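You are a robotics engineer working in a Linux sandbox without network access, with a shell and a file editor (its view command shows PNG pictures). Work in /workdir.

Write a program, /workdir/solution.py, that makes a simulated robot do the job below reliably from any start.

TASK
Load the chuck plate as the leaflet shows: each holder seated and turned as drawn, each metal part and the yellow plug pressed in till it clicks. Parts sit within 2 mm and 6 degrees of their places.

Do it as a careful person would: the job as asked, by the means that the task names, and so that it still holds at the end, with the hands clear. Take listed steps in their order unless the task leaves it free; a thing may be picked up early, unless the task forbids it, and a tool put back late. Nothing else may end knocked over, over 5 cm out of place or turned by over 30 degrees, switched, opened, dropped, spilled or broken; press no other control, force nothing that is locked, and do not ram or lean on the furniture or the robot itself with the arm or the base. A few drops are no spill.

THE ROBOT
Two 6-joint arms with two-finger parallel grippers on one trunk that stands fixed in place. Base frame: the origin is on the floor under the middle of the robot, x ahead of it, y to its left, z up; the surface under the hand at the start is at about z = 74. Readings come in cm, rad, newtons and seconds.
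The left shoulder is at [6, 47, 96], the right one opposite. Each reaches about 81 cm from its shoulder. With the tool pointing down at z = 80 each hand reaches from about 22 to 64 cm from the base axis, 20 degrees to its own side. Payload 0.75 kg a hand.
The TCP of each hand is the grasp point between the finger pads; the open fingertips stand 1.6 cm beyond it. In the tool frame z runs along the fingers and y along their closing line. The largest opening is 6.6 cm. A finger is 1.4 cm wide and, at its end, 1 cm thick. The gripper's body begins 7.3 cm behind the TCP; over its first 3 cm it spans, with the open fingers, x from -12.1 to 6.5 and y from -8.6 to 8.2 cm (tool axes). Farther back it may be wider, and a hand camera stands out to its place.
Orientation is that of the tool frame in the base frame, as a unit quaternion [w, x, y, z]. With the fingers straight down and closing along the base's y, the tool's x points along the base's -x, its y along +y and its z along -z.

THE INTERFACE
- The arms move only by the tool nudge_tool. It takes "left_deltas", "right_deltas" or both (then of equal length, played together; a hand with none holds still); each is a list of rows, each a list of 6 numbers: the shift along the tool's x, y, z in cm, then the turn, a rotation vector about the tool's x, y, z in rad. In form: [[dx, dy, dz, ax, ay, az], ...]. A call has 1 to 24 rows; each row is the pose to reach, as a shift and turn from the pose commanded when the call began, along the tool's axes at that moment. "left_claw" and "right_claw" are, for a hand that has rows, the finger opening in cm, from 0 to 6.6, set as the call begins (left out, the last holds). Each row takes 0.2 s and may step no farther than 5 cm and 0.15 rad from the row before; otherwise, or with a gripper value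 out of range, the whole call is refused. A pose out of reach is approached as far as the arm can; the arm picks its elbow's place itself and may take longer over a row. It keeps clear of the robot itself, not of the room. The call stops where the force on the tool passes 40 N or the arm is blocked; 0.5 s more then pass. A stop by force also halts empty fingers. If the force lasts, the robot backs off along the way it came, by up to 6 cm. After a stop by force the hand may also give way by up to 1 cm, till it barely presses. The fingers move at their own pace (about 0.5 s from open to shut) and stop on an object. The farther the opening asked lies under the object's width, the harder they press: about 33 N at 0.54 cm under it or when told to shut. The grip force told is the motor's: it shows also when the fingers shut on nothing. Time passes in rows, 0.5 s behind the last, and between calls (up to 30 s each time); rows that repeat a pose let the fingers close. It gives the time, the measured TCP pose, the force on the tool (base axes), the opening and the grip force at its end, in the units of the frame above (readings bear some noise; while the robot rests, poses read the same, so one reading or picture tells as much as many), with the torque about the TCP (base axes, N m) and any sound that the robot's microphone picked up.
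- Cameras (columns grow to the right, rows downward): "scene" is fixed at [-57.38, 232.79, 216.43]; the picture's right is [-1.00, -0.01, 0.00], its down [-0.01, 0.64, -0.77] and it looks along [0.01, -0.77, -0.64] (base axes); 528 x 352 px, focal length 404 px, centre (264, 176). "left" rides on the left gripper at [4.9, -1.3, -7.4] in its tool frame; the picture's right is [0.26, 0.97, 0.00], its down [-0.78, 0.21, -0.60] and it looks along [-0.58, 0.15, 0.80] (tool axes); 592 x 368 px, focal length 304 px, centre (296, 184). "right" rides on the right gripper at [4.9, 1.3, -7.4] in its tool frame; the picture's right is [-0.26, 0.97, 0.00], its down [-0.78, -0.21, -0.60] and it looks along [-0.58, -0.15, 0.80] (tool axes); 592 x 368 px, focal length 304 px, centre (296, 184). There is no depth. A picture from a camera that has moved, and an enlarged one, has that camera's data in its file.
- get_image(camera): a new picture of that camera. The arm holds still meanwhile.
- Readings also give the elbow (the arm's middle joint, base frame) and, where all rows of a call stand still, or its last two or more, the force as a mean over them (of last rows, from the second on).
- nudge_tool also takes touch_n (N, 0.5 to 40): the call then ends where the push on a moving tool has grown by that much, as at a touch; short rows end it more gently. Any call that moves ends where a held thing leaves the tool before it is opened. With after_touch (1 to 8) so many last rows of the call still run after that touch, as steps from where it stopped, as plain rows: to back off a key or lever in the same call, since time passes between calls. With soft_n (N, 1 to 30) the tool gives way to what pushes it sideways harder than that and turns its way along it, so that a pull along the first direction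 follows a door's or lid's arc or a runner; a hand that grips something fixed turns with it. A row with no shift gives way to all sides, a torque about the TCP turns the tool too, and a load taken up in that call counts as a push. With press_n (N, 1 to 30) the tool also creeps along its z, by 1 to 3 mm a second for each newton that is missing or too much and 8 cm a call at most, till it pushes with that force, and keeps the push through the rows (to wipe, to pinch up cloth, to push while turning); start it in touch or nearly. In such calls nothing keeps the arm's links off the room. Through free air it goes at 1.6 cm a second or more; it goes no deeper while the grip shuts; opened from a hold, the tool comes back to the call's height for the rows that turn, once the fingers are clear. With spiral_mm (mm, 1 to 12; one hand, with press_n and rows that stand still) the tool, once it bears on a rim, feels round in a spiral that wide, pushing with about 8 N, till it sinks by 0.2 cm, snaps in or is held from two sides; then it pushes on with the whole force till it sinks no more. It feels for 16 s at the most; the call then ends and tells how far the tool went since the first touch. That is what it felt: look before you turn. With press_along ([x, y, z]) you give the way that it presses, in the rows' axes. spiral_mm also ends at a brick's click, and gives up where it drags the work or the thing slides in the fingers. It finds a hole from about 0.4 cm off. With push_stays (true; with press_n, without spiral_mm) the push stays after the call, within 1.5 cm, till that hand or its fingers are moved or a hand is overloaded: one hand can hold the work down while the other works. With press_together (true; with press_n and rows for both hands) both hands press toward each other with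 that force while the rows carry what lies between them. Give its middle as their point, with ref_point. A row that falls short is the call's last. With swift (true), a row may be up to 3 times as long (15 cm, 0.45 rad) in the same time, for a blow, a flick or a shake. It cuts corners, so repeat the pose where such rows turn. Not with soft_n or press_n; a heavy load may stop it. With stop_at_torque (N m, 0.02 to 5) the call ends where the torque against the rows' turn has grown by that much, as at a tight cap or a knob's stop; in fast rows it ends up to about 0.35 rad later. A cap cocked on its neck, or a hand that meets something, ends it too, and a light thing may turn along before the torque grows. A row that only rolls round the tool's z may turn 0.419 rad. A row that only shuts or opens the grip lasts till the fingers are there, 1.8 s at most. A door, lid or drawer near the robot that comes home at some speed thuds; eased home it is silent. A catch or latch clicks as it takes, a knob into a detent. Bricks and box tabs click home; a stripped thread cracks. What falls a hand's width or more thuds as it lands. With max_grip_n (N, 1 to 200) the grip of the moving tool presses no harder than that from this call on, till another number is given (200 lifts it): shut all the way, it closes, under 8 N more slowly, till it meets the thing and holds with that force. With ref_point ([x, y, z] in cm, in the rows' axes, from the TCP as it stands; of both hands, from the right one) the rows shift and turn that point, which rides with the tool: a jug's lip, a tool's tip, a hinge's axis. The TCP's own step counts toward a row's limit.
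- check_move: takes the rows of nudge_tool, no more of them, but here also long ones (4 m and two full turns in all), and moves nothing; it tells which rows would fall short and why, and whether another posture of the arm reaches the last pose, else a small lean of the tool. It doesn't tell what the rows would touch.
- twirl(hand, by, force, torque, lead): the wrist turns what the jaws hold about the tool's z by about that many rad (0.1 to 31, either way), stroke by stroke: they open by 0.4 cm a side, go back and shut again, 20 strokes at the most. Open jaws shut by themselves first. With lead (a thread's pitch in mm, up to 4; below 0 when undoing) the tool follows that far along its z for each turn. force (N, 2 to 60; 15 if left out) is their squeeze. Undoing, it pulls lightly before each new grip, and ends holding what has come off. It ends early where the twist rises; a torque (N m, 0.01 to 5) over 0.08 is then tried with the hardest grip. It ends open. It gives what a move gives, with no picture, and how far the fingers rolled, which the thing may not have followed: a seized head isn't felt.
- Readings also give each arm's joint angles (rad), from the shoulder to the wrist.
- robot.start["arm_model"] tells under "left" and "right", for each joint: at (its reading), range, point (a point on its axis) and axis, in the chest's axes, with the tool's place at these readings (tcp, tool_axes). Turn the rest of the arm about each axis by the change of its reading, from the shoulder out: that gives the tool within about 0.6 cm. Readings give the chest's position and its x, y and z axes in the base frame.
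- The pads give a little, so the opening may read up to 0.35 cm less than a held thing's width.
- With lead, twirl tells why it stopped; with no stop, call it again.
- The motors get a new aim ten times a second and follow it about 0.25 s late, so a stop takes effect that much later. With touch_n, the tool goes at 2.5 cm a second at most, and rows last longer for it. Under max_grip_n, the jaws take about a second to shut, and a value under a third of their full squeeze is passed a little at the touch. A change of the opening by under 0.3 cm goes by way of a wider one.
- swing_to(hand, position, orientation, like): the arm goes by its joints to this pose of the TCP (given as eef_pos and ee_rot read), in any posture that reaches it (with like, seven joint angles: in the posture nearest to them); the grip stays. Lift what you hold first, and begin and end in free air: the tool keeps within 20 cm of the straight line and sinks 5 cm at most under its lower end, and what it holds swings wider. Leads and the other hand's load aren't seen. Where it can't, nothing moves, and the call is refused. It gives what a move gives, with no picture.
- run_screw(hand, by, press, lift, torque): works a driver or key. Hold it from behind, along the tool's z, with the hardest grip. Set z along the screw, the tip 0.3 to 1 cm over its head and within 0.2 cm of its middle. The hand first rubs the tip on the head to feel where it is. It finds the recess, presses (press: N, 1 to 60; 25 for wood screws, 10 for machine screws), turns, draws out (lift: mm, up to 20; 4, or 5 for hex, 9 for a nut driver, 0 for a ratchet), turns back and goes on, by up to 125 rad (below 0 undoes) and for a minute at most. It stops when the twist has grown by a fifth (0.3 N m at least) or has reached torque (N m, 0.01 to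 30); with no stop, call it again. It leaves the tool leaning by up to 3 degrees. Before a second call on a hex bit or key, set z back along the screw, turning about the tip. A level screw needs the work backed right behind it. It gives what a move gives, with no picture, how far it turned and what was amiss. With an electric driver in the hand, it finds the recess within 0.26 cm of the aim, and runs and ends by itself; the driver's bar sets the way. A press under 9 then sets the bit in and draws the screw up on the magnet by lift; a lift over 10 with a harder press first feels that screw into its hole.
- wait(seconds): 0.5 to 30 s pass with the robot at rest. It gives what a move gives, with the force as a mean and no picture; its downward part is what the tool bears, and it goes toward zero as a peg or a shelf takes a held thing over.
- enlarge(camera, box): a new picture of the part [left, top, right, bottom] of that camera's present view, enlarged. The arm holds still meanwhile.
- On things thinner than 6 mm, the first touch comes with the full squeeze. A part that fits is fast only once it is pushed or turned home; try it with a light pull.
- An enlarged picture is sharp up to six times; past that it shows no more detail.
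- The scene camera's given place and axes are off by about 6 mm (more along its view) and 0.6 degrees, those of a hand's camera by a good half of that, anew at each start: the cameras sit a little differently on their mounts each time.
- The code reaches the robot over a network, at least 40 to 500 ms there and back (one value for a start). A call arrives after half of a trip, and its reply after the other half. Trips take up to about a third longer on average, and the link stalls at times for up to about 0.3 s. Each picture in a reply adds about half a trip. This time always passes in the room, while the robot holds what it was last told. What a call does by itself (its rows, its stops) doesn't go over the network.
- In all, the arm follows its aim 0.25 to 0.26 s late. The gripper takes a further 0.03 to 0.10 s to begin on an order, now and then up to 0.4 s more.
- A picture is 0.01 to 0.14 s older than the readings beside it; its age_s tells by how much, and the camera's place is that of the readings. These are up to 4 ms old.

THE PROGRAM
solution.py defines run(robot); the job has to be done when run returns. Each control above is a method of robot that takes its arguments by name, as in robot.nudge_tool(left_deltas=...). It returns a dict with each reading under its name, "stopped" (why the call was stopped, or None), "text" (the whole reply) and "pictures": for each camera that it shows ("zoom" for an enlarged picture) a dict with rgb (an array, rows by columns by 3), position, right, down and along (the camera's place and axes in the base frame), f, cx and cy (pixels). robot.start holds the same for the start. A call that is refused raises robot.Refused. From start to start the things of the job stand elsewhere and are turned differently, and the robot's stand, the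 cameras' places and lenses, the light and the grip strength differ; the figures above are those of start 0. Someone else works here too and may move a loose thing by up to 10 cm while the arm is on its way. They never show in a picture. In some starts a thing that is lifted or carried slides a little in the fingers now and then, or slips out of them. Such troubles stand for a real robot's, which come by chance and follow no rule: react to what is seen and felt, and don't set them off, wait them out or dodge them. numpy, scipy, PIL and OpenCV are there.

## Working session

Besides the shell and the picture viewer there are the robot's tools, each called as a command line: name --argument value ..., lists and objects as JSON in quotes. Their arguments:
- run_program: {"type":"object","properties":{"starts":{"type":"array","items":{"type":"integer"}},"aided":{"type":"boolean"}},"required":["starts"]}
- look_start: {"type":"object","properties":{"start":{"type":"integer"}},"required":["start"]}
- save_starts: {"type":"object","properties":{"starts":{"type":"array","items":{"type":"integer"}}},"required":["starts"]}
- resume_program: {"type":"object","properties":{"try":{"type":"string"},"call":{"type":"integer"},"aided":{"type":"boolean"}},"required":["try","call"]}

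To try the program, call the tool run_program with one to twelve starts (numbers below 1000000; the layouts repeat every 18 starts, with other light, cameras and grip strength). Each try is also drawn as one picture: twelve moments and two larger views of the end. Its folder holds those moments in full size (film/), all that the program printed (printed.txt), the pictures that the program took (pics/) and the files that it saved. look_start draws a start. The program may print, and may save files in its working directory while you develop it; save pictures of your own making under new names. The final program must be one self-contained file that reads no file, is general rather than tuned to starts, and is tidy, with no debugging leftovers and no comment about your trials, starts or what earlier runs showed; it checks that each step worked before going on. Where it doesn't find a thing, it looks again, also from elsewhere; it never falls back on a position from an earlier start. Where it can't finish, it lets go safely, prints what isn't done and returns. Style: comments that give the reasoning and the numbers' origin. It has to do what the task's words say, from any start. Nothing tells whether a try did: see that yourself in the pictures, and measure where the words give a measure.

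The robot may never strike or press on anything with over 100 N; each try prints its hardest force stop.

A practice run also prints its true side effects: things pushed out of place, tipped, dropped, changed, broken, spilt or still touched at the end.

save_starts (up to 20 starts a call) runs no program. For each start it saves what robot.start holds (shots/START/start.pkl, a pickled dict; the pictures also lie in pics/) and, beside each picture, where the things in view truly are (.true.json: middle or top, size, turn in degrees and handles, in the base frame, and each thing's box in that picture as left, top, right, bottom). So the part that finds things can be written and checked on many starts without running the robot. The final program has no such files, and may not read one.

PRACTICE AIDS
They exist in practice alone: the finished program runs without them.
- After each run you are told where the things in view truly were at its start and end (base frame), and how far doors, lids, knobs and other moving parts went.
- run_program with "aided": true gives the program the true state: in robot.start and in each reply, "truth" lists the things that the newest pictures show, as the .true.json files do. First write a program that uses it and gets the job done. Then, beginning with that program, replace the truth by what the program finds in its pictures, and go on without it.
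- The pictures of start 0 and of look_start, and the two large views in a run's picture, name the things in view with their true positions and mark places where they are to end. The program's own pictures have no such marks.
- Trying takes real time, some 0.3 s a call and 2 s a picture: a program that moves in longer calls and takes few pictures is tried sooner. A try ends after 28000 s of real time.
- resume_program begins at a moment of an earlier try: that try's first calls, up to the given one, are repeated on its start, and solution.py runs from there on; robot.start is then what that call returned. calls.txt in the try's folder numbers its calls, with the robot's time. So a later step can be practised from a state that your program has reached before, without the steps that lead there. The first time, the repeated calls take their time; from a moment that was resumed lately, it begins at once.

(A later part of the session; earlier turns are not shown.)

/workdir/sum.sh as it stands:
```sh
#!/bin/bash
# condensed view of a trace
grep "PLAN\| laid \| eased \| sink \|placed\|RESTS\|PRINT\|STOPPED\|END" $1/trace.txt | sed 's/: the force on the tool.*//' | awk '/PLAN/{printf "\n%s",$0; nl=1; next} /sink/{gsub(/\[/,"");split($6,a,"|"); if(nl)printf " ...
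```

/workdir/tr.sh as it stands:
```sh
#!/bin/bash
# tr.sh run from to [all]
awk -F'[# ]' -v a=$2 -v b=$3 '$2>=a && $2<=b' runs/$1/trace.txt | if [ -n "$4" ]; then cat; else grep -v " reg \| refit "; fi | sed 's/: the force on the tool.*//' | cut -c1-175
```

run_program --starts '[34,24,48,45]'

```text
start 34: the program ran to its end; ended at 1542 s after 560 calls; force stops 0; side effects: none; picture: runs/033_start34/film.png
truly, at the start (base frame, cm): sprung holder middle [63.9, 4.4, 76.8], turned 88.0 degrees; sprung holder middle [64.3, -4.6, 76.5], turned 135.0 degrees; sprung holder middle [53.0, 20.3, 79.0], turned -12.0 degrees; slit block middle [50.4, -38.6, 80.1], turned 93.0 degrees; brass comb middle [61.6, -14.8, 75.3], turned -35.0 degrees; dovetail punch middle [43.5, -36.5, 78.8], turned -126.0 degrees; blanking plug middle [48.1, -20.8, 77.0], turned -102.0 degrees; chuck plate middle [35.7, -10.0, 77.9], turned -90.0 degrees; chuck kit board middle [42.0, -12.0, 76.9], turned -90.0 degrees
truly, at the end (base frame, cm): sprung holder middle [36.5, -5.5, 80.8], turned -90.0 degrees; sprung holder middle [36.5, -23.5, 80.8], turned 180.0 degrees; sprung holder middle [36.5, 3.5, 80.8], turned 0.0 degrees; slit block middle [36.5, 3.5, 88.5], turned 0.0 degrees; brass comb middle [36.5, -5.5, 86.7], turned 90.0 degrees; dovetail punch middle [36.5, -23.5, 87.2], turned 180.0 degrees; blanking plug middle [36.5, -14.5, 80.4], turned 167.0 degrees; blue parts case middle [34.0, -61.0, 74.8], turned -8.0 degrees; red parts case middle [48.0, -60.5, 74.8], turned 7.0 degrees; brown mailer left inner wall middle [38.1, -72.6, 74.1], turned to 0.0 degrees (shut 90.0, open 0.0)
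truly, parts that move: brown mailer left inner wall turns from 90 (shut) to 0 (open) degrees: 0 at the start, 0 to 0 on the way, 0 at the end; brown mailer left outer wall turns from 90 (shut) to 0 (open) degrees: -0 at the start, -0 to -0 on the way, -0 at the end; brown mailer left back ear turns from 90 (shut) to 0 (open) degrees: 0 at the start, 0 to 0 on the way, 0 at the end; brown mailer left lid wing turns from 90 (shut) to 0 (open) degrees: 0 at the start, 0 to 0 on the way, 0 at the end; brown mailer left front ear turns from 90 (shut) to 0 (open) degrees: -0 at the start, -0 to -0 on the way, -0 at the end
the brass comb is not where it was
the holder slipped out of the fingers
the holder has not reached its place
the brass comb slipped out of the fingers
the brass comb slipped out of the fingers
The chuck plate is loaded.

start 24: the program ran to its end; ended at 1031 s after 463 calls; force stops 1, the hardest at 40 N; side effects: none; picture: runs/033_start24/film.png
truly, at the start (base frame, cm): sprung holder middle [50.6, 7.3, 80.0], turned 180.0 degrees; sprung holder middle [65.7, 32.7, 79.0], turned -89.0 degrees; sprung holder middle [68.2, 12.2, 76.5], turned 151.0 degrees; slit block middle [49.5, -14.9, 80.1], turned 89.0 degrees; brass comb middle [32.7, -18.2, 78.3], turned -118.0 degrees; dovetail punch middle [54.0, -21.6, 78.8], turned -111.0 degrees; blanking plug middle [55.4, -15.5, 77.0], turned -23.0 degrees; chuck plate middle [40.7, 10.0, 77.9], turned -90.0 degrees; blue parts case middle [39.0, -41.0, 74.8], turned -8.0 degrees
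truly, at the end (base frame, cm): sprung holder middle [41.6, 23.5, 80.8], turned 0.0 degrees; sprung holder middle [41.5, 14.4, 80.8], turned -90.0 degrees; sprung holder middle [41.5, -3.5, 80.8], turned 180.0 degrees; slit block middle [41.6, 23.5, 88.5], turned 0.0 degrees; brass comb middle [41.5, 14.4, 86.7], turned 90.0 degrees; dovetail punch middle [41.5, -3.5, 87.2], turned 180.0 degrees; blanking plug middle [41.5, 5.5, 80.4], turned -97.0 degrees; blue parts case middle [39.0, -41.0, 74.8], turned -8.0 degrees; brown mailer left inner wall middle [43.1, -52.6, 74.1], turned to 0.0 degrees (shut 90.0, open 0.0); brown mailer left front ear middle [35.1, -59.9, 74.1], turned to -0.0 degrees (shut 90.0, open 0.0); brown mailer left wall top middle [43.1, -55.7, 74.1], turned to 0.0 degrees (shut 90.0, open 0.0); brown mailer left outer wall middle [43.1, -59.0, 74.1], turned to -0.0 degrees (shut 90.0, open 0.0); red parts case middle [53.0, -40.5, 74.8], turned 7.0 degrees; brown mailer left back ear middle [51.1, -59.9, 74.1], turned to 0.0 degrees (shut 90.0, open 0.0); brown mailer front wall middle [35.0, -71.0, 74.1], turned to -0.0 degrees (shut 90.0, open 0.0); brown mailer middle [43.1, -71.0, 74.1], turned -90.0 degrees
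truly, parts that move: brown mailer left inner wall turns from 90 (shut) to 0 (open) degrees: 0 at the start, 0 to 0 on the way, 0 at the end; brown mailer left front ear turns from 90 (shut) to 0 (open) degrees: -0 at the start, -0 to -0 on the way, -0 at the end; brown mailer left wall top turns from 90 (shut) to 0 (open) degrees: 0 at the start, 0 to 0 on the way, 0 at the end; brown mailer left outer wall turns from 90 (shut) to 0 (open) degrees: -0 at the start, -0 to -0 on the way, -0 at the end; brown mailer front wall turns from 90 (shut) to 0 (open) degrees: -0 at the start, -0 to -0 on the way, -0 at the end; brown mailer left back ear turns from 90 (shut) to 0 (open) degrees: 0 at the start, 0 to 0 on the way, 0 at the end; brown mailer left lid wing turns from 90 (shut) to 0 (open) degrees: 0 at the start, 0 to 0 on the way, 0 at the end
The chuck plate is loaded.

start 48: the program ran to its end; ended at 756 s after 345 calls; force stops 2, the hardest at 40 N; side effects: none; picture: runs/033_start48/film.png
truly, at the start (base frame, cm): sprung holder middle [54.8, 26.4, 79.0], turned 12.0 degrees; sprung holder middle [46.4, 25.0, 79.0], turned 115.0 degrees; sprung holder middle [60.4, 14.0, 79.0], turned 127.0 degrees; slit block middle [43.6, -31.1, 80.1], turned -131.0 degrees; brass comb middle [60.9, -11.5, 75.3], turned -70.0 degrees; dovetail punch middle [52.8, -26.9, 78.8], turned 79.0 degrees; blanking plug middle [34.5, -27.3, 77.0], turned -32.0 degrees; chuck plate middle [35.7, -5.0, 77.9], turned -90.0 degrees; chuck kit board middle [42.0, -7.0, 76.9], turned -90.0 degrees
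truly, at the end (base frame, cm): sprung holder middle [36.5, -0.6, 80.8], turned 90.0 degrees; sprung holder middle [36.5, 8.5, 80.8], turned 0.0 degrees; sprung holder middle [36.5, -18.5, 80.8], turned 0.0 degrees; slit block middle [36.5, 8.5, 88.5], turned 180.0 degrees; brass comb middle [36.5, -0.6, 86.7], turned 90.0 degrees; dovetail punch middle [36.5, -18.5, 87.2], turned 179.0 degrees; blanking plug middle [36.5, -9.5, 80.4], turned -135.0 degrees; blue parts case middle [34.0, -56.0, 74.8], turned -8.0 degrees; red parts case middle [48.0, -55.5, 74.8], turned 7.0 degrees; brown mailer left inner wall middle [38.1, -67.6, 74.1], turned to 0.0 degrees (shut 90.0, open 0.0); brown mailer left wall top middle [38.1, -70.8, 74.1], turned to 0.0 degrees (shut 90.0, open 0.0); brown mailer left outer wall middle [38.1, -74.0, 74.1], turned to -0.0 degrees (shut 90.0, open 0.0); brown mailer left front ear middle [30.1, -75.0, 74.1], turned to -0.0 degrees (shut 90.0, open 0.0)
truly, parts that move: brown mailer left inner wall turns from 90 (shut) to 0 (open) degrees: 0 at the start, 0 to 0 on the way, 0 at the end; brown mailer left outer wall turns from 90 (shut) to 0 (open) degrees: -0 at the start, -0 to -0 on the way, -0 at the end; brown mailer left front ear turns from 90 (shut) to 0 (open) degrees: -0 at the start, -0 to -0 on the way, -0 at the end; brown mailer left wall top turns from 90 (shut) to 0 (open) degrees: 0 at the start, 0 to 0 on the way, 0 at the end; brown mailer left back ear turns from 90 (shut) to 0 (open) degrees: 0 at the start, 0 to 0 on the way, 0 at the end; brown mailer left lid wing turns from 90 (shut) to 0 (open) degrees: 0 at the start, 0 to 0 on the way, 0 at the end; brown mailer tuck flap turns from 90 (shut) to 0 (open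) degrees: -0 at the start, -0 to -0 on the way, -0 at the end; brown mailer lid turns from 90 (shut) to 0 (open) degrees: -0 at the start, -0 to -0 on the way, -0 at the end
The chuck plate is loaded.

start 45: the program ran to its end; ended at 1095 s after 454 calls; force stops 2, the hardest at 40 N; side effects: none; picture: runs/033_start45/film.png
truly, at the start (base frame, cm): sprung holder middle [45.8, 15.2, 80.0], turned 91.0 degrees; sprung holder middle [59.9, 17.0, 79.0], turned -138.0 degrees; slit block middle [66.1, -8.8, 76.4], turned -67.0 degrees; brass comb middle [44.1, -35.8, 75.3], turned 88.0 degrees; dovetail punch middle [48.4, -22.6, 78.8], turned 18.0 degrees; blanking plug middle [31.4, -22.4, 77.0], turned 48.0 degrees; chuck plate middle [35.7, 0.0, 77.9], turned -90.0 degrees; chuck kit board middle [42.0, -2.0, 76.9], turned -90.0 degrees
truly, at the end (base frame, cm): sprung holder middle [36.5, 13.6, 80.8], turned 0.0 degrees; sprung holder middle [36.5, 4.6, 80.8], turned -90.0 degrees; sprung holder middle [36.5, -13.5, 80.8], turned 0.0 degrees; slit block middle [36.5, 13.6, 88.5], turned 0.0 degrees; brass comb middle [36.5, 4.6, 86.7], turned -90.0 degrees; dovetail punch middle [36.5, -13.5, 87.2], turned 0.0 degrees; blanking plug middle [36.5, -4.5, 80.4], turned 114.0 degrees; blue parts case middle [34.0, -51.0, 74.8], turned -8.0 degrees; red parts case middle [48.0, -50.5, 74.8], turned 7.0 degrees; brown mailer left inner wall middle [38.1, -62.6, 74.1], turned to 0.0 degrees (shut 90.0, open 0.0); brown mailer left wall top middle [38.1, -65.7, 74.1], turned to 0.0 degrees (shut 90.0, open 0.0); brown mailer left front ear middle [30.1, -70.0, 74.1], turned to -0.0 degrees (shut 90.0, open 0.0); brown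 mailer left outer wall middle [38.1, -69.0, 74.1], turned to -0.0 degrees (shut 90.0, open 0.0); brown mailer left back ear middle [46.1, -69.9, 74.1], turned to 0.0 degrees (shut 90.0, open 0.0)
truly, parts that move: brown mailer left inner wall turns from 90 (shut) to 0 (open) degrees: 0 at the start, 0 to 0 on the way, 0 at the end; brown mailer left wall top turns from 90 (shut) to 0 (open) degrees: 0 at the start, 0 to 0 on the way, 0 at the end; brown mailer left outer wall turns from 90 (shut) to 0 (open) degrees: -0 at the start, -0 to -0 on the way, -0 at the end; brown mailer left back ear turns from 90 (shut) to 0 (open) degrees: 0 at the start, 0 to 0 on the way, 0 at the end; brown mailer left front ear turns from 90 (shut) to 0 (open) degrees: -0 at the start, -0 to -0 on the way, -0 at the end; brown mailer left lid wing turns from 90 (shut) to 0 (open) degrees: 0 at the start, 0 to 0 on the way, 0 at the end; brown mailer back wall turns from 90 (shut) to 0 (open) degrees: -0 at the start, -0 to -0 on the way, -0 at the end; brown mailer lid turns from 90 (shut) to 0 (open) degrees: -0 at the start, -0 to -0 on the way, -0 at the end
the holder slipped out of the fingers
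the holder slipped out of the fingers
The chuck plate is loaded.
```

```bash
cd /workdir; for k in 34 45; do ./sum.sh runs/033_start$k | cut -c1-200; done
```

```text
#37 PLAN lder 4.4 [l5.0 0>0 b0.88>0.86 e1.05>1.13@1,14]
    0:4.61 0:4.14 0:3.47 0:2.89 0:2.45 0:2.08 0:1.72 0:1.39 0:1.09 0:0.90 0:0.44 0:0.08 0:0.06 4:0.06 8:0.06 
   #70 placed False [0.03 -0.16 0.04|-0.8 -0.1 -0.3]
   #74 RESTS [ 0.77 13.41  5.77] [-0.02  0.02  1.  ]
   #74 eased 48.41 47.79 holder
#74 PLAN lder 48.4 [l1.6 DRAG[ 0.   0.  -2.8] 34>34 b0.82>0.72 e0.67>1.33@28,29L; l5.0 39>40 b0.98>0.68 e0.93>1.99@3,25L; l5.0 20>70 b0.85>0.84 e1.10>1.46@16,22U; l5.6 20>20 b0.87>0.92 e1.24>1.02@1,4]
   #90 RESTS [28.37 28.63  1.88] [0.   1.   0.01]
#90 PLAN lder 31.4 [l5.0 41>40 b0.98>0.68 e0.97>1.99@3,25L; l5.0 20>70 b0.85>0.84 e1.09>1.46@16,22U; l5.6 20>20 b0.87>0.92 e1.24>1.02@1,4]
   #113 laid [ 6.    5.    4.    3.    2.05  1.15  0.25 -0.07 -0.12]
   #117 RESTS [ 4.01 24.96  2.99] [-0.01  1.   -0.03]
#117 PLAN lder 14.4 [l5.0 21>70 b0.86>0.84 e1.01>1.45@16,22U; l5.6 20>20 b0.87>0.92 e1.24>1.02@1,4]
    0:4.50 0:4.02 0:3.58 0:2.97 0:2.94 3:2.48 0:2.01 0:1.75 0:1.39 0:1.19 0:1.19 3:0.63 3:0.16 3:0.15 7:0.02 
   #150 placed False [0.05 0.04 -0.01|0.2 0.7 0.3]
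   #154 RESTS [15.84 22.61  5.32] [-0.01  0.01  1.  ]
#154 PLAN lder 5.6 [l5.6 20>20 b0.87>0.92 e1.23>1.01@1,4]
    0:4.27 0:3.53 0:2.89 0:2.56 0:1.74 0:1.14 0:0.44 0:0.09 0:0.09 4:0.05 8:0.06 
   #186 placed False [-0.01 0.02 -0.03|0.4 0.1 0.6]
   #190 RESTS [0.77 4.57 5.75] [-0.03 -0.01  1.  ]
   #190 eased 42.91 29.41 brass comb
#190 PLAN comb 20.6 [r4.9 DRAG[-0.7  0.  -0.5] 16>16 b0.80>0.74 e0.71>1.12@27,-20L; r4.9 21>20 b1.06>0.86 e1.18>1.56@12,-20]
   #200 PRINT the brass comb is not where it was
#214 PLAN lder 34.7 [r5.5 DRAG[-1.9 -1.9  2.2] 41>41 b0.81>0.80 e0.87>0.75@24,-4L; r5.6 30>30 b0.97>0.86 e0.95>1.15@18,-17L; r5.6 40>50 b0.84>0.76 e1.24>1.26@1,-14]
   #231 RESTS [23.96 -3.    1.71] [-1.    0.    0.01]
#231 PLAN lder 23.0 [r5.6 30>30 b0.97>0.86 e0.91>1.16@18,-17L; r5.6 40>50 b0.84>0.76 e1.25>1.27@1,-14]
   #244 PRINT the holder slipped out of the fingers
   #244 PRINT the holder has not reached its place
   #258 eased 35.96 28.78 brass comb
#258 PLAN lder 36.0 [r1.6 DRAG[ 0.   0.  -2.5] 25>25 b0.81>0.75 e0.71>1.12@26,-4L; r5.6 30>30 b0.99>0.86 e0.91>1.16@18,-17L; r5.6 40>50 b0.84>0.76 e1.25>1.27@1,-14]
   #272 RESTS [26.54 -3.79  1.7 ] [-1.   -0.01 -0.02]
#272 PLAN lder 21.7 [r5.6 29>30 b1.00>0.86 e0.83>1.16@18,-17L; r5.6 40>50 b0.84>0.76 e1.25>1.27@1,-14]
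   #293 laid [6.   4.89 3.69 2.53 1.36 0.92 0.86 0.86]
   #297 RESTS [ 18.27 -16.99   2.58] [-1.   -0.   -0.01]
#297 PLAN lder 8.6 [r5.6 41>50 b0.84>0.76 e1.25>1.27@1,-14]
    0:4.47 0:3.97 0:3.45 0:2.99 0:2.55 0:2.06 0:1.65 0:1.15 0:0.66 0:0.30 0:0.21 4:0.14 8:0.13 
   #329 placed False [0.10 0.04 0.10|0.6 0.1 -0.1]
   #334 RESTS [  0.85 -13.51   5.8 ] [0.01 0.   1.  ]
#334 PLAN comb 26.5 [r4.9 21>20 b1.08>0.94 e1.09>1.32@15,-17L; r4.9 10>10 b0.91>0.91 e1.48>1.45@15,-20L; r4.9 30>60 b0.93>0.81 e1.31>1.96@1,4]
   #342 PRINT the brass comb slipped out of the fingers
#357 PLAN comb 26.0 [r4.9 20>20 b1.07>0.94 e1.12>1.32@15,-17L; r4.9 10>10 b0.91>0.91 e1.48>1.45@15,-20L; r4.9 30>60 b0.93>0.81 e1.31>1.96@1,4]
   #376 laid [6.   4.86 3.6  2.37 1.19 0.47 0.26 0.23]
   #380 RESTS [ 15.38 -17.3    1.28] [-1.   -0.02  0.02]
#380 PLAN comb 16.4 [r4.9 9>10 b0.91>0.91 e1.46>1.45@15,-20L; r4.9 30>60 b0.93>0.81 e1.31>1.96@1,4]
   #401 laid [6.   5.   3.93 2.83 1.78 0.85 0.27 0.16 0.16]
   #405 RESTS [ 15.2  -19.87   1.31] [-1.    0.01  0.03]
#405 PLAN comb 8.2 [r4.9 28>60 b0.93>0.81 e1.31>1.96@1,4]
   #413 PRINT the brass comb slipped out of the fingers
#429 PLAN comb 8.5 [r4.9 30>60 b0.93>0.81 e1.31>1.96@1,4]
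    0:2.56 0:2.07 0:1.46 0:1.02 0:0.52 0:0.13 0:0.12 4:0.11 8:-0.01 
   #459 placed True [0.04 0.02 -0.03|-0.2 0.0 -0.3]
   #463 RESTS [ 0.85  4.64 11.68] [0.01 0.   1.  ]
#463 PLAN lock 4.8 [r2.5 20>20 b0.80>0.88 e1.25>1.09@1,14]
#473 PLAN lock 7.1 [r2.5 HELD[-0.1 -0.1  2.7] 19>19 b0.79>0.88 e1.20>1.03@1,14]
    0:2.88 0:2.39 0:1.71 0:1.11 0:1.07 3:0.93 3:0.45 3:0.03 
   #489 placed True [0.12 -0.22 0.04|-1.7 -0.3 0.3]
   #493 RESTS [ 0.87 13.34 13.25] [ 0.01 -0.02  1.  ]
#493 PLAN unch 4.1 [r2.5 0>0 b0.71>0.67 e1.93>1.88@1,-14]
    0:2.54 0:2.06 0:1.62 0:1.15 0:0.57 0:0.16 0:0.15 4:0.05 
   #518 placed True [-0.08 -0.02 0.04|-0.7 0.3 -0.5]
   #522 RESTS [  0.77 -13.42  12.23] [0.   0.01 1.  ]
#522 PLAN plug 6.6 [r2.2 1>0 b0.66>0.58 e1.42>1.66@1,-4]
    0:1.75 0:1.15 0:0.63 0:0.13 0:0.05 4:0.03 8:0.02 12:-0.06 
   #547 placed True [-0.00 -0.01 -0.04|-0.8 0.1 0.2]
   #551 RESTS [ 0.82 -4.53  5.44] [ 0.02 -0.01  1.  ]
   #560 PRINT The chuck plate is loaded.
   #560 END cpu 340


#43 PLAN lder 4.1 [l5.0 0>0 b0.79>0.70 e1.38>1.66@1,14]
    0:4.53 0:4.03 0:3.49 0:2.97 0:2.39 0:1.96 0:1.42 0:0.81 0:0.38 0:0.06 0:0.08 4:0.05 8:0.06 
   #75 placed False [-0.06 -0.03 0.01|0.0 0.0 -0.2]
   #79 RESTS [ 0.71 13.52  5.87] [-0.01 -0.01  1.  ]
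#79 PLAN lder 4.8 [l5.0 20>20 b0.91>0.78 e1.14>1.50@1,4]
   #87 PRINT the holder slipped out of the fingers
#100 PLAN lder 8.6 [l5.0 40>40 b0.97>0.96 e1.01>1.04@1,-14]
   #112 STOPPED the left arm: stopped in row 8 (left hand)
   #113 STOPPED the left arm: stopped in row 3 (left hand)
    0:4.88 0:4.53 0:3.99 0:3.54 0:3.09 0:2.71 0:2.27 0:2.18 3:1.78 0:1.23 0:0.82 0:0.44 0:0.26 0:0.26 4:0.23 8:0.07 8:0.12 
   #141 placed False [-0.03 0.01 -0.01|-0.1 0.1 -0.1]
   #145 RESTS [  0.78 -13.49   5.8 ] [-0.   -0.01  1.  ]
#145 PLAN lder 21.2 [l1.6 DRAG[ 0.   0.  -2.3] 16>16 b0.76>0.76 e0.97>0.91@24,29L; l5.6 40>50 b0.90>0.72 e1.01>1.79@16,22U; l5.0 0>0 b0.80>0.82 e1.33>1.28@1,4]
   #162 RESTS [24.6  29.11  1.58] [-1. -0.  0.]
#162 PLAN lder 12.1 [l5.6 40>50 b0.90>0.73 e1.01>1.79@16,22U; l5.0 0>0 b0.80>0.82 e1.33>1.28@1,4]
   #172 PRINT the holder slipped out of the fingers
#186 PLAN lder 12.2 [l5.6 40>50 b0.90>0.73 e0.99>1.79@16,22U; l5.0 0>0 b0.80>0.82 e1.33>1.28@1,4]
    0:4.52 0:4.11 0:3.61 0:3.00 0:2.40 0:1.86 0:1.44 0:0.92 0:0.30 0:0.13 0:0.05 4:0.02 8:0.01 
   #216 placed False [0.07 -0.04 0.07|-0.2 -0.1 -0.0]
   #220 RESTS [15.86 22.45  5.53] [-0.   -0.01  1.  ]
#220 PLAN lder 4.2 [l5.0 0>0 b0.81>0.82 e1.32>1.28@1,4]
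    0:4.15 0:3.54 0:2.90 0:2.31 0:1.68 0:1.08 0:0.50 0:0.06 0:0.05 4:0.09 8:0.05 
   #251 placed False [-0.05 0.06 0.00|-0.1 0.3 -0.1]
   #255 RESTS [0.78 4.57 5.82] [0.01 0.01 1.  ]
#255 PLAN lock 28.9 [r2.5 51>51 b1.03>0.85 e0.87>1.54@26,-30L; r2.5 11>10 b0.93>0.69 e0.99>1.77@6,-26L; r2.5 40>50 b0.69>0.95 e1.79>1.10@1,14]
   #282 laid [ 6.    4.95  3.77  2.34  1.1  -0.1  -0.21 -0.2 ]
   #286 RESTS [ 26.51 -29.75   1.37] [ 0.01 -1.   -0.  ]
#286 PLAN lock 15.3 [r2.5 10>10 b0.95>0.69 e0.89>1.77@6,-26L; r2.5 40>50 b0.69>0.95 e1.79>1.10@1,14]
   #307 laid [6.   4.82 3.65 2.47 1.48 0.58 0.54 0.54]
   #311 RESTS [  6.41 -25.99   2.46] [-0.01 -1.    0.01]
#311 PLAN comb 23.8 [r4.9 19>70 b0.76>0.95 e1.84>1.69@1,4]
    0:2.75 0:2.29 0:2.08 0:1.84 0:1.46 0:1.34 3:0.88 3:0.41 3:0.41 7:0.33 11:0.33 15:0.34 19:0.34 23:0.15 
   #342 placed True [0.10 -0.09 0.14|-1.7 1.2 0.4]
   #346 RESTS [ 0.86  4.65 11.72] [-0.01  0.01  1.  ]
#346 PLAN lock 8.8 [r2.5 50>40 b0.70>0.98 e1.76>0.88@1,14]
    0:2.46 0:1.84 0:1.11 0:0.47 0:0.14 0:0.11 4:-0.02 8:-0.01 12:-0.03 16:-0.13 
   #376 placed True [0.08 -0.17 0.01|0.8 -0.4 0.1]
   #380 RESTS [ 0.88 13.51 13.37] [ 0.01 -0.    1.  ]
#380 PLAN unch 4.2 [r4.9 1>0 b0.90>0.81 e1.42>1.55@1,-14]
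    0:2.64 0:2.08 0:1.64 0:1.23 0:0.82 0:0.38 0:0.07 0:0.06 4:0.05 8:0.05 12:0.05 16:-0.04 
   #408 placed True [0.03 -0.03 -0.05|0.1 -0.1 -0.1]
   #412 RESTS [  0.79 -13.53  12.17] [-0.01  0.    1.  ]
#412 PLAN plug 7.9 [r2.2 0>0 b0.47>0.70 e2.07>1.20@1,-4]
    0:1.90 0:1.34 0:0.48 0:0.01 0:-0.01 4:-0.00 8:0.01 12:-0.03 16:-0.12 
   #442 placed True [-0.01 -0.04 -0.09|-1.0 0.2 0.1]
   #446 RESTS [ 0.81 -4.52  5.45] [-0.01  0.01  1.  ]
   #454 PRINT The chuck plate is loaded.
   #454 END cpu 187
```

```bash
cd /workdir; ./tr.sh 033_start34 190 214 a | grep -v " reg "| cut -c1-160; for k in 24 48; do ./sum.sh runs/033_start$k | grep -v "^    0:\|placed\|RESTS" | cut -c1-200; done; cat runs/033_start34/printed.txt | head; cat sh.py
```

```text
#190 refit holder 0 0.97 53.19 [-0.02 0.05 -0.02|1.3 0.4 -0.3]
#190 RESTS [0.77 4.57 5.75] [-0.03 -0.01  1.  ]
#190 CHECKPOINT cpu 153
#190 eased 42.91 29.41 brass comb
#190 PLAN comb 20.6 [r4.9 DRAG[-0.7  0.  -0.5] 16>16 b0.80>0.74 e0.71>1.12@27,-20L; r4.9 21>20 b1.06>0.86 e1.18>1.56@12,-20]
#190 route left 6.11 1 1 burden [0.71 0.22]
#191    mv l 13 t554 q [0.22 1.43 1.36] off [-0.05 0.11 0.04|0.1 0.2 0.1] F [12.  0.  1.] b0.51 w 6.61 
#192    mv l 13 t558 q [-0.36  1.85  1.65] off [-0.23 0.01 0.12|0.1 -0.3 0.5] F [ 8. -1.  4.] b0.21 w 6.61 
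#192 route right 6.03 1 1 burden [0.22 0.77]
#193    mv r 12 t561 q [0.35 1.31 1.33] off [0.04 -0.14 -0.09|-0.2 0.4 0.2] F [-13.   0.  -3.] b0.57 w 6.61 
#194    mv r 12 t564 q [0.96 0.84 1.08] off [0.12 0.09 0.09|0.1 -0.0 -0.0] F [-21.  -0.   1.] b0.78 w 6.61 
#195 refit brass comb 0 0.95 49.48 [-0.01 0.02 0.12|-0.8 0.7 0.3]
#195 refit plug 0 1.00 0.00 [0.00 0.00 0.00|0.0 0.0 0.0]
#195 refit plug 9 1.00 0.00 [-0.63 -0.22 0.26|1.0 4.1 1.9]
#195 refit dovetail punch 0 1.00 0.00 [0.00 0.00 0.00|0.0 0.0 0.0]
#195 refit dovetail punch 9 1.00 0.00 [-0.10 -0.74 -0.90|-3.0 1.9 -1.0]
#195 refit holder 0 1.00 0.00 [0.00 0.00 0.00|0.0 0.0 0.0]
#195 refit holder 0 1.00 0.00 [0.00 0.00 0.00|0.0 0.0 0.0]
#195 refit slit block 0 1.00 0.00 [0.00 0.00 0.00|0.0 0.0 0.0]
#195 refit slit block 9 1.00 0.00 [-0.07 -0.19 0.22|3.9 -5.5 1.2]
#195 refit holder 0 0.87 39.23 [0.08 0.04 0.14|0.0 -0.6 -0.6]
#195 refit brass comb 0 0.95 49.47 [-0.00 0.00 0.00|-0.0 0.0 -0.0]
#196    mv r 13 t568 q [1.06 0.74 1.09] off [-0.14 0.04 -0.07|-0.0 -0.0 -0.2] F [-22.   1.   3.] b0.79 w 6.61 
#197 refit brass comb 0 0.08 41.83 [-0.09 -0.04 -0.04|-0.1 0.1 -0.1]
#197 refit brass comb 4 0.13 39.36 [-0.18 -0.91 1.15|2.7 -0.4 2.8]
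#197 refit brass comb 25 0.27 32.47 [1.67 -0.44 1.72|9.7 16.7 0.5]
#198    mv r 2 t572 q [1.06 0.74 1.09] off [0.04 -0.02 0.08|-0.0 -0.1 0.1] F [ 7. -0. -2.] b0.79 w 6.61 [0. 0. 0.]
#199    mv r 1 t573 q [1.06 0.75 1.09] off [-0.05 -0.06 -0.23|-0.1 0.0 0.0] F [-22.   1.   2.] b0.79 w 6.61 [0. 0. 0.]
#200    mv r 17 t578 q [0.91 0.85 1.13] off [0.10 0.03 0.05|0.2 -0.3 0.0] F [25. -0. -4.] b0.77 w 6.61 
#200 PRINT the brass comb is not where it was
#200 TROUBLE the brass comb is not where it was
#200 route right 2.08 1 1 burden [0.77 0.72]
#201    mv r 15 t582 q [0.68 0.89 1.04] off [0.04 -0.13 -0.20|-0.3 0.0 -0.4] F [13. -0. -2.] b0.72 w 6.61 
#202 route right 2.97 1 1 burden [0.72 0.76]
#203    mv r 15 t587 q [0.89 0.74 1.32] off [0.09 0.13 0.24|0.0 -0.4 0.3] F [-6. -0.  1.] b0.77 w 6.61 
#205 route right 6.17 1 1 burden [0.76 0.39]
#206    mv r 17 t593 q [0.58 1.17 1.18] off [0.19 -0.08 0.12|0.3 0.1 -0.1] F [19.  1. -1.] b0.67 w 6.61 
#207    mv r 17 t597 q [0.27 1.58 1.03] off [0.04 -0.03 0.07|0.2 -0.2 -0.1] F [15. -1.  0.] b0.53 w 6.61 
#208    mv r 17 t602 q [-0.01  1.95  0.9 ] off [0.05 -0.03 0.03|0.0 -0.2 0.3] F [11.  0. -0.] b0.39 w 6.61 
#210 route right 4.25 1 1 burden [0.39 0.67]
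#211    mv r 17 t608 q [0.3  1.65 1.  ] off [-0.07 -0.11 -0.14|-0.3 0.2 -0.1] F [-11.   0.  -1.] b0.54 w 6.61 
#212    mv r 17 t612 q [0.63 1.32 1.09] off [0.01 -0.01 -0.11|0.1 -0.0 -0.2] F [-6. -0.  1.] b0.67 w 6.61 
#214 refit plug 0 0.75 106.13 [-0.00 0.02 0.03|0.9 -0.3 0.2]
#214 refit dovetail punch 0 0.88 43.86 [0.04 -0.19 -0.04|-0.0 0.6 0.2]
#214 refit holder 0 0.85 39.33 [-0.01 -0.03 -0.03|-0.7 -0.7 1.2]
#214 refit holder 0 1.00 0.00 [0.00 0.00 0.00|0.0 0.0 -0.0]
#214 refit slit block 0 0.92 18.62 [-0.03 -0.06 0.02|-0.1 -0.5 1.1]
#214 refit holder 0 0.69 452.63 [-0.06 -0.05 0.15|-0.6 -0.6 0.2]
#214 refit holder 9 0.69 450.99 [-0.04 -0.04 0.15|-0.7 -0.9 -0.1]
#214 found [('brass comb', array([ 25.4, -11.6,   0.3]), np.float64(0.01))]
#214 PLAN lder 34.7 [r5.5 DRAG[-1.9 -1.9  2.2] 41>41 b0.81>0.80 e0.87>0.75@24,-4L; r5.6 30>30 b0.97>0.86 e0.95>1.15@18,-17L; r5.6 40>50 b0.84>0.76 e1.24>1.26@1,
#214 route right 6.96 2 3 burden [0.67 0.75]

#34 PLAN lder 4.8 [l5.0 20>20 b0.92>0.70 e1.08>1.74@1,4]
#70 PLAN lder 5.5 [l5.6 20>20 b0.90>0.74 e1.09>1.45@1,14]
#107 PLAN lder 44.7 [l1.6 DRAG[ 0.   0.  -2.9] 30>30 b0.81>0.71 e0.72>1.38@28,26L; l5.6 30>30 b0.96>0.61 e1.00>1.87@-3,25L; l5.6 30>60 b0.45>0.73 e2.46>1.83@16,22U; l5.0 20>20 b0.78>0.93 e1.50>0.97@1,
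#123 PLAN lder 28.1 [l5.6 30>30 b0.96>0.61 e1.01>1.87@-3,25L; l5.6 30>60 b0.45>0.74 e2.46>1.83@16,22U; l5.0 20>20 b0.78>0.93 e1.50>0.97@1,-14]
   #146 laid [6.   4.98 4.   2.92 1.93 0.93 0.28 0.23 0.21]
#150 PLAN lder 14.8 [l5.6 30>60 b0.46>0.73 e2.45>1.83@16,22U; l5.0 20>20 b0.78>0.93 e1.50>0.97@1,-14]
#186 PLAN lder 5.1 [l5.0 20>20 b0.78>0.93 e1.51>0.97@1,-14]
#221 PLAN comb 15.9 [r2.5 0>0 b0.72>0.83 e1.92>1.67@-6,-23U; l4.9 40>40 b1.12>0.77 e1.11>1.86@1,4]
#250 PLAN lock 17.4 [r4.9 20>20 b0.83>0.97 e1.38>0.84@9,-11U; l2.5 30>30 b0.96>0.59 e1.03>1.92@1,14]
#282 PLAN comb 10.7 [l4.9 40>40 b1.12>0.77 e1.11>1.86@1,4]
   #298 STOPPED the left arm: stopped in row 3 (left hand)
#325 PLAN lock 8.4 [l2.5 29>30 b0.97>0.59 e0.95>1.92@1,14]
#385 PLAN unch 5.7 [r4.9 30>30 b0.92>0.95 e1.56>1.34@1,-14]
#420 PLAN plug 11.6 [r2.2 40>40 b0.70>0.79 e1.41>0.90@1,-4]
   #463 PRINT The chuck plate is loaded.
   #463 END cpu 175


#36 PLAN lder 4.2 [l5.0 1>0 b0.74>0.79 e1.56>1.39@1,14]
#71 PLAN lder 4.5 [l5.0 10>10 b0.84>0.89 e1.29>1.02@1,4]
#106 PLAN lder 14.1 [l5.6 30>30 b0.94>0.96 e1.09>0.98@16,4U; r5.0 30>30 b0.94>0.74 e1.11>1.44@1,-14]
#136 PLAN lder 6.0 [r5.0 30>30 b0.93>0.74 e1.11>1.44@1,-14]
#173 PLAN comb 44.8 [r4.9 DRAG[-0.7  0.   1.5] 18>18 b0.81>0.80 e0.60>0.61@27,-16L; r4.9 20>70 b1.11>0.87 e0.89>1.88@1,4]
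#189 PLAN comb 18.5 [r4.9 30>60 b1.10>0.87 e0.95>1.83@1,4]
   #199 STOPPED the right arm: stopped in row 8 (right hand)
   #201 STOPPED the right arm: stopped in row 4 (right hand)
#239 PLAN lock 5.4 [r2.5 30>30 b0.71>0.92 e1.59>1.04@1,14]
#270 PLAN unch 4.3 [r4.9 10>10 b0.91>0.76 e1.45>1.63@1,-14]
#302 PLAN plug 12.2 [r2.2 40>40 b0.44>0.57 e2.22>1.85@1,-4]
   #345 PRINT The chuck plate is loaded.
   #345 END cpu 148

the brass comb is not where it was
the holder slipped out of the fingers
the holder has not reached its place
the brass comb slipped out of the fingers
the brass comb slipped out of the fingers
The chuck plate is loaded.
import sys,cv2,glob
from tools import sheet
fs=[f for a in sys.argv[2:] for f in sorted(glob.glob('runs/%s/%s'%(sys.argv[1],a)))]
sheet([cv2.imread(f) for f in fs],'tmp/s.png',2 if len(fs)<=4 else 3,1.3 if len(fs)<=4 else 0.85,[f.split('/')[-1] for f in fs])
```

run_program --starts '[55,57,58,59,61,62,64,65,67,68,69,71]'

```text
start 55: the simulator could not run this start; take another

start 57: the program ran to its end; ended at 1059 s after 368 calls; force stops 0; side effects: none; picture: runs/034_start57/film.png
truly, at the start (base frame, cm): sprung holder middle [58.5, 22.4, 79.0], turned 178.0 degrees; sprung holder middle [47.4, 6.2, 80.3], turned 166.0 degrees; sprung holder middle [58.9, -13.6, 79.0], turned -51.0 degrees; slit block middle [48.5, -17.4, 80.1], turned -171.0 degrees; brass comb middle [28.9, -35.9, 78.3], turned 105.0 degrees; dovetail punch middle [59.2, -30.2, 77.8], turned 6.0 degrees; blanking plug middle [45.0, -28.6, 77.0], turned 18.0 degrees; chuck plate middle [35.7, -5.0, 77.9], turned -90.0 degrees; chuck kit board middle [42.0, -7.0, 76.9], turned -90.0 degrees; blue parts case middle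 [34.0, -56.0, 74.8], turned -8.0 degrees; red parts case middle [48.0, -55.5, 74.8], turned 7.0 degrees; chuck plate leaflet middle [76.4, 0.4, 87.3], turned -84.0 degrees
truly, at the end (base frame, cm): sprung holder middle [36.5, 8.5, 80.8], turned -179.0 degrees; sprung holder middle [36.5, -0.5, 80.8], turned -90.0 degrees; sprung holder middle [36.5, -18.5, 80.8], turned 0.0 degrees; slit block middle [36.5, 8.5, 88.5], turned -179.0 degrees; brass comb middle [36.5, -0.5, 86.7], turned 90.0 degrees; dovetail punch middle [36.5, -18.5, 87.2], turned 0.0 degrees; blanking plug middle [36.5, -9.5, 80.4], turned 1.0 degrees; blue parts case middle [34.0, -56.0, 74.8], turned -8.0 degrees; red parts case middle [48.0, -55.5, 74.8], turned 7.0 degrees; brown mailer left inner wall middle [38.1, -67.6, 74.1], turned to 0.0 degrees (shut 90.0, open 0.0); brown mailer left wall top middle [38.1, -70.8, 74.1], turned to 0.0 degrees (shut 90.0, open 0.0); brown mailer left outer wall middle [38.1, -74.0, 74.1], turned to -0.0 degrees (shut 90.0, open 0.0); brown mailer left front ear middle [30.1, -75.0, 74.1], turned to -0.0 degrees (shut 90.0, open 0.0)
truly, parts that move: brown mailer left inner wall turns from 90 (shut) to 0 (open) degrees: 0 at the start, 0 to 0 on the way, 0 at the end; brown mailer left wall top turns from 90 (shut) to 0 (open) degrees: 0 at the start, 0 to 0 on the way, 0 at the end; brown mailer left outer wall turns from 90 (shut) to 0 (open) degrees: -0 at the start, -0 to -0 on the way, -0 at the end; brown mailer left front ear turns from 90 (shut) to 0 (open) degrees: -0 at the start, -0 to -0 on the way, -0 at the end; brown mailer left lid wing turns from 90 (shut) to 0 (open) degrees: 0 at the start, 0 to 0 on the way, 0 at the end
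the holder slipped out of the fingers
the holder has not reached its place
the holder has slid in the fingers
the holder has slid in the fingers
the dovetail punch has slid in the fingers
the brass comb has slid in the fingers
things have moved near the plug
the plug has slid in the fingers
The chuck plate is loaded.

start 58: the simulator could not run this start; take another

start 59: the simulator could not run this start; take another

start 61: the program did not end by itself; ended at 101 s after 36 calls; force stops 0; side effects: none; picture: runs/034_start61/film.png
truly, at the start (base frame, cm): sprung holder middle [49.2, 25.9, 79.0], turned 125.0 degrees; sprung holder middle [60.6, 12.4, 79.0], turned -13.0 degrees; sprung holder middle [59.9, 1.4, 76.8], turned 139.0 degrees; slit block middle [52.6, -19.3, 80.1], turned 32.0 degrees; brass comb middle [43.3, -35.1, 78.3], turned -38.0 degrees; dovetail punch middle [45.3, -3.7, 78.8], turned 162.0 degrees; blanking plug middle [30.2, -36.2, 77.0], turned 143.0 degrees; chuck plate middle [35.7, -5.0, 77.9], turned -90.0 degrees; chuck kit board middle [42.0, -7.0, 76.9], turned -90.0 degrees; blue parts case middle [34.0, -56.0, 74.8], turned -8.0 degrees; red parts case middle [48.0, -55.5, 74.8], turned 7.0 degrees
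truly, at the end (base frame, cm): sprung holder middle [49.2, 25.9, 79.0], turned 125.0 degrees; sprung holder middle [60.6, 12.4, 79.0], turned -13.0 degrees; sprung holder middle [59.9, 1.4, 76.8], turned 139.0 degrees; slit block middle [52.6, -19.3, 80.1], turned 32.0 degrees; brass comb middle [43.3, -35.1, 78.3], turned -38.0 degrees; dovetail punch middle [45.3, -3.7, 78.8], turned 162.0 degrees; blanking plug middle [30.2, -36.2, 77.0], turned 143.0 degrees; red parts case middle [48.0, -55.5, 74.8], turned 7.0 degrees; blue parts case middle [34.0, -56.0, 74.8], turned -8.0 degrees; chuck plate leaflet middle [76.4, -8.3, 87.3], turned -93.0 degrees
truly, parts that move: brown mailer left inner wall turns from 90 (shut) to 0 (open) degrees: 0 at the start, 0 to 0 on the way, 0 at the end; brown mailer left wall top turns from 90 (shut) to 0 (open) degrees: 0 at the start, 0 to 0 on the way, 0 at the end; brown mailer left outer wall turns from 90 (shut) to 0 (open) degrees: -0 at the start, -0 to -0 on the way, -0 at the end; brown mailer left front ear turns from 90 (shut) to 0 (open) degrees: -0 at the start, -0 to -0 on the way, -0 at the end; brown mailer left back ear turns from 90 (shut) to 0 (open) degrees: 0 at the start, 0 to 0 on the way, 0 at the end; brown mailer left lid wing turns from 90 (shut) to 0 (open) degrees: 0 at the start, 0 to 0 on the way, 0 at the end

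start 62: the simulator could not run this start; take another

start 64: the program did not end by itself; ended at 122 s after 40 calls; force stops 0; side effects: none; picture: runs/034_start64/film.png
truly, at the start (base frame, cm): sprung holder middle [58.4, 22.3, 79.0], turned 65.0 degrees; sprung holder middle [49.5, 3.9, 79.0], turned 180.0 degrees; sprung holder middle [65.2, -29.1, 79.0], turned -132.0 degrees; slit block middle [52.0, -34.7, 80.1], turned -124.0 degrees; brass comb middle [67.1, -21.5, 75.3], turned -174.0 degrees; dovetail punch middle [32.5, -40.9, 78.8], turned -58.0 degrees; chuck plate middle [40.7, -10.0, 77.9], turned -90.0 degrees; chuck kit board middle [47.0, -12.0, 76.9], turned -90.0 degrees; blue parts case middle [39.0, -61.0, 74.8], turned -8.0 degrees; red parts case middle [53.0, -60.5, 74.8], turned 7.0 degrees; brown mailer left inner wall middle [43.1, -72.6, 74.1], turned to 0.0 degrees (shut 90.0, open 0.0)
truly, at the end (base frame, cm): sprung holder middle [58.4, 22.3, 79.0], turned 65.0 degrees; sprung holder middle [49.5, 3.9, 79.0], turned 180.0 degrees; sprung holder middle [65.2, -29.1, 79.0], turned -132.0 degrees; slit block middle [52.0, -34.7, 80.1], turned -124.0 degrees; brass comb middle [67.1, -21.5, 75.3], turned -174.0 degrees; dovetail punch middle [32.5, -40.9, 78.8], turned -58.0 degrees; blanking plug middle [38.4, -31.9, 77.0], turned 109.0 degrees; chuck plate middle [40.7, -10.0, 77.9], turned -90.0 degrees; chuck kit board middle [47.0, -12.0, 76.9], turned -90.0 degrees; blue parts case middle [39.0, -61.0, 74.8], turned -8.0 degrees
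truly, parts that move: brown mailer left inner wall turns from 90 (shut) to 0 (open) degrees: 0 at the start, 0 to 0 on the way, 0 at the end; brown mailer left outer wall turns from 90 (shut) to 0 (open) degrees: -0 at the start, -0 to -0 on the way, -0 at the end; brown mailer left front ear turns from 90 (shut) to 0 (open) degrees: -0 at the start, -0 to -0 on the way, -0 at the end; brown mailer left back ear turns from 90 (shut) to 0 (open) degrees: 0 at the start, 0 to 0 on the way, 0 at the end; brown mailer left lid wing turns from 90 (shut) to 0 (open) degrees: 0 at the start, 0 to 0 on the way, 0 at the end

start 65: the simulator could not run this start; take another

start 67: the simulator could not run this start; take another

start 68: the simulator could not run this start; take another

start 69: the program ran to its end; ended at 834 s after 294 calls; force stops 1, the hardest at 40 N; side effects: none; picture: runs/034_start69/film.png
truly, at the start (base frame, cm): sprung holder middle [53.1, 32.1, 79.0], turned 90.0 degrees; sprung holder middle [58.5, -1.7, 79.0], turned 148.0 degrees; sprung holder middle [35.5, -22.9, 80.0], turned -78.0 degrees; slit block middle [32.1, -35.0, 79.1], turned 8.0 degrees; brass comb middle [44.7, -29.3, 78.3], turned -145.0 degrees; dovetail punch middle [46.7, -14.1, 78.8], turned 5.0 degrees; blanking plug middle [44.3, -22.1, 77.0], turned 100.0 degrees; chuck plate middle [35.7, 0.0, 77.9], turned -90.0 degrees; chuck kit board middle [42.0, -2.0, 76.9], turned -90.0 degrees; blue parts case middle [34.0, -51.0, 74.8], turned -8.0 degrees; red parts case middle [48.0, -50.5, 74.8], turned 7.0 degrees
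truly, at the end (base frame, cm): sprung holder middle [36.4, 13.5, 80.8], turned 0.0 degrees; sprung holder middle [36.5, 4.5, 80.8], turned 90.0 degrees; sprung holder middle [36.5, -13.5, 80.8], turned 0.0 degrees; slit block middle [36.4, 13.5, 88.5], turned 0.0 degrees; brass comb middle [36.5, 4.5, 86.7], turned 90.0 degrees; dovetail punch middle [36.5, -13.5, 87.2], turned 180.0 degrees; blanking plug middle [36.5, -4.5, 80.4], turned -76.0 degrees; blue parts case middle [34.0, -51.0, 74.8], turned -8.0 degrees; red parts case middle [48.0, -50.5, 74.8], turned 7.0 degrees; brown mailer left inner wall middle [38.1, -62.6, 74.1], turned to 0.0 degrees (shut 90.0, open 0.0); brown mailer left wall top middle [38.1, -65.7, 74.1], turned to 0.0 degrees (shut 90.0, open 0.0); brown mailer left outer wall middle [38.1, -69.0, 74.1], turned to -0.0 degrees (shut 90.0, open 0.0); brown mailer left front ear middle [30.1, -70.0, 74.1], turned to -0.0 degrees (shut 90.0, open 0.0); brown mailer left back ear middle [46.1, -69.9, 74.1], turned to 0.0 degrees (shut 90.0, open 0.0)
truly, parts that move: brown mailer left inner wall turns from 90 (shut) to 0 (open) degrees: 0 at the start, 0 to 0 on the way, 0 at the end; brown mailer left wall top turns from 90 (shut) to 0 (open) degrees: 0 at the start, 0 to 0 on the way, 0 at the end; brown mailer left outer wall turns from 90 (shut) to 0 (open) degrees: -0 at the start, -0 to -0 on the way, -0 at the end; brown mailer left front ear turns from 90 (shut) to 0 (open) degrees: -0 at the start, -0 to -0 on the way, -0 at the end; brown mailer left back ear turns from 90 (shut) to 0 (open) degrees: 0 at the start, 0 to 0 on the way, 0 at the end; brown mailer back wall turns from 90 (shut) to 0 (open) degrees: -0 at the start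, -0 to -0 on the way, -0 at the end; brown mailer lid turns from 90 (shut) to 0 (open) degrees: -0 at the start, -0 to -0 on the way, -0 at the end; brown mailer front wall turns from 90 (shut) to 0 (open) degrees: -0 at the start, -0 to -0 on the way, -0 at the end
the holder has slid in the fingers
the holder has slid in the fingers
The chuck plate is loaded.

start 71: the program ran to its end; ended at 1082 s after 313 calls; force stops 0; side effects: none; picture: runs/034_start71/film.png
truly, at the start (base frame, cm): sprung holder middle [51.0, 26.9, 79.0], turned 118.0 degrees; sprung holder middle [45.7, 1.2, 77.8], turned -15.0 degrees; sprung holder middle [59.1, 17.2, 79.0], turned -75.0 degrees; slit block middle [56.7, -31.9, 80.1], turned -87.0 degrees; brass comb middle [45.6, -13.4, 78.3], turned -123.0 degrees; dovetail punch middle [28.5, -36.0, 78.8], turned -106.0 degrees; blanking plug middle [56.7, -16.5, 77.0], turned 22.0 degrees; chuck plate middle [35.7, -5.0, 77.9], turned -90.0 degrees; chuck kit board middle [42.0, -7.0, 76.9], turned -90.0 degrees
truly, at the end (base frame, cm): sprung holder middle [36.5, 8.5, 80.8], turned 0.0 degrees; sprung holder middle [36.5, -18.5, 80.8], turned 180.0 degrees; sprung holder middle [36.5, -0.5, 80.8], turned -90.0 degrees; slit block middle [36.5, 8.5, 88.5], turned 0.0 degrees; brass comb middle [36.5, -0.5, 86.7], turned -90.0 degrees; dovetail punch middle [36.5, -18.5, 87.2], turned -180.0 degrees; blanking plug middle [36.5, -9.5, 80.4], turned -113.0 degrees; blue parts case middle [34.0, -56.0, 74.8], turned -8.0 degrees; red parts case middle [48.0, -55.5, 74.8], turned 7.0 degrees; brown mailer left inner wall middle [38.1, -67.6, 74.1], turned to 0.0 degrees (shut 90.0, open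 0.0); brown mailer left wall top middle [38.1, -70.8, 74.1], turned to 0.0 degrees (shut 90.0, open 0.0); brown mailer left outer wall middle [38.1, -74.0, 74.1], turned to -0.0 degrees (shut 90.0, open 0.0); brown mailer left front ear middle [30.1, -75.0, 74.1], turned to -0.0 degrees (shut 90.0, open 0.0)
truly, parts that move: brown mailer left inner wall turns from 90 (shut) to 0 (open) degrees: 0 at the start, 0 to 0 on the way, 0 at the end; brown mailer left wall top turns from 90 (shut) to 0 (open) degrees: 0 at the start, 0 to 0 on the way, 0 at the end; brown mailer left outer wall turns from 90 (shut) to 0 (open) degrees: -0 at the start, -0 to -0 on the way, -0 at the end; brown mailer left front ear turns from 90 (shut) to 0 (open) degrees: -0 at the start, -0 to -0 on the way, -0 at the end; brown mailer left back ear turns from 90 (shut) to 0 (open) degrees: 0 at the start, 0 to 0 on the way, 0 at the end; brown mailer left lid wing turns from 90 (shut) to 0 (open) degrees: 0 at the start, 0 to 0 on the way, 0 at the end; brown mailer back wall turns from 90 (shut) to 0 (open) degrees: -0 at the start, -0 to -0 on the way, -0 at the end
The chuck plate is loaded.
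```

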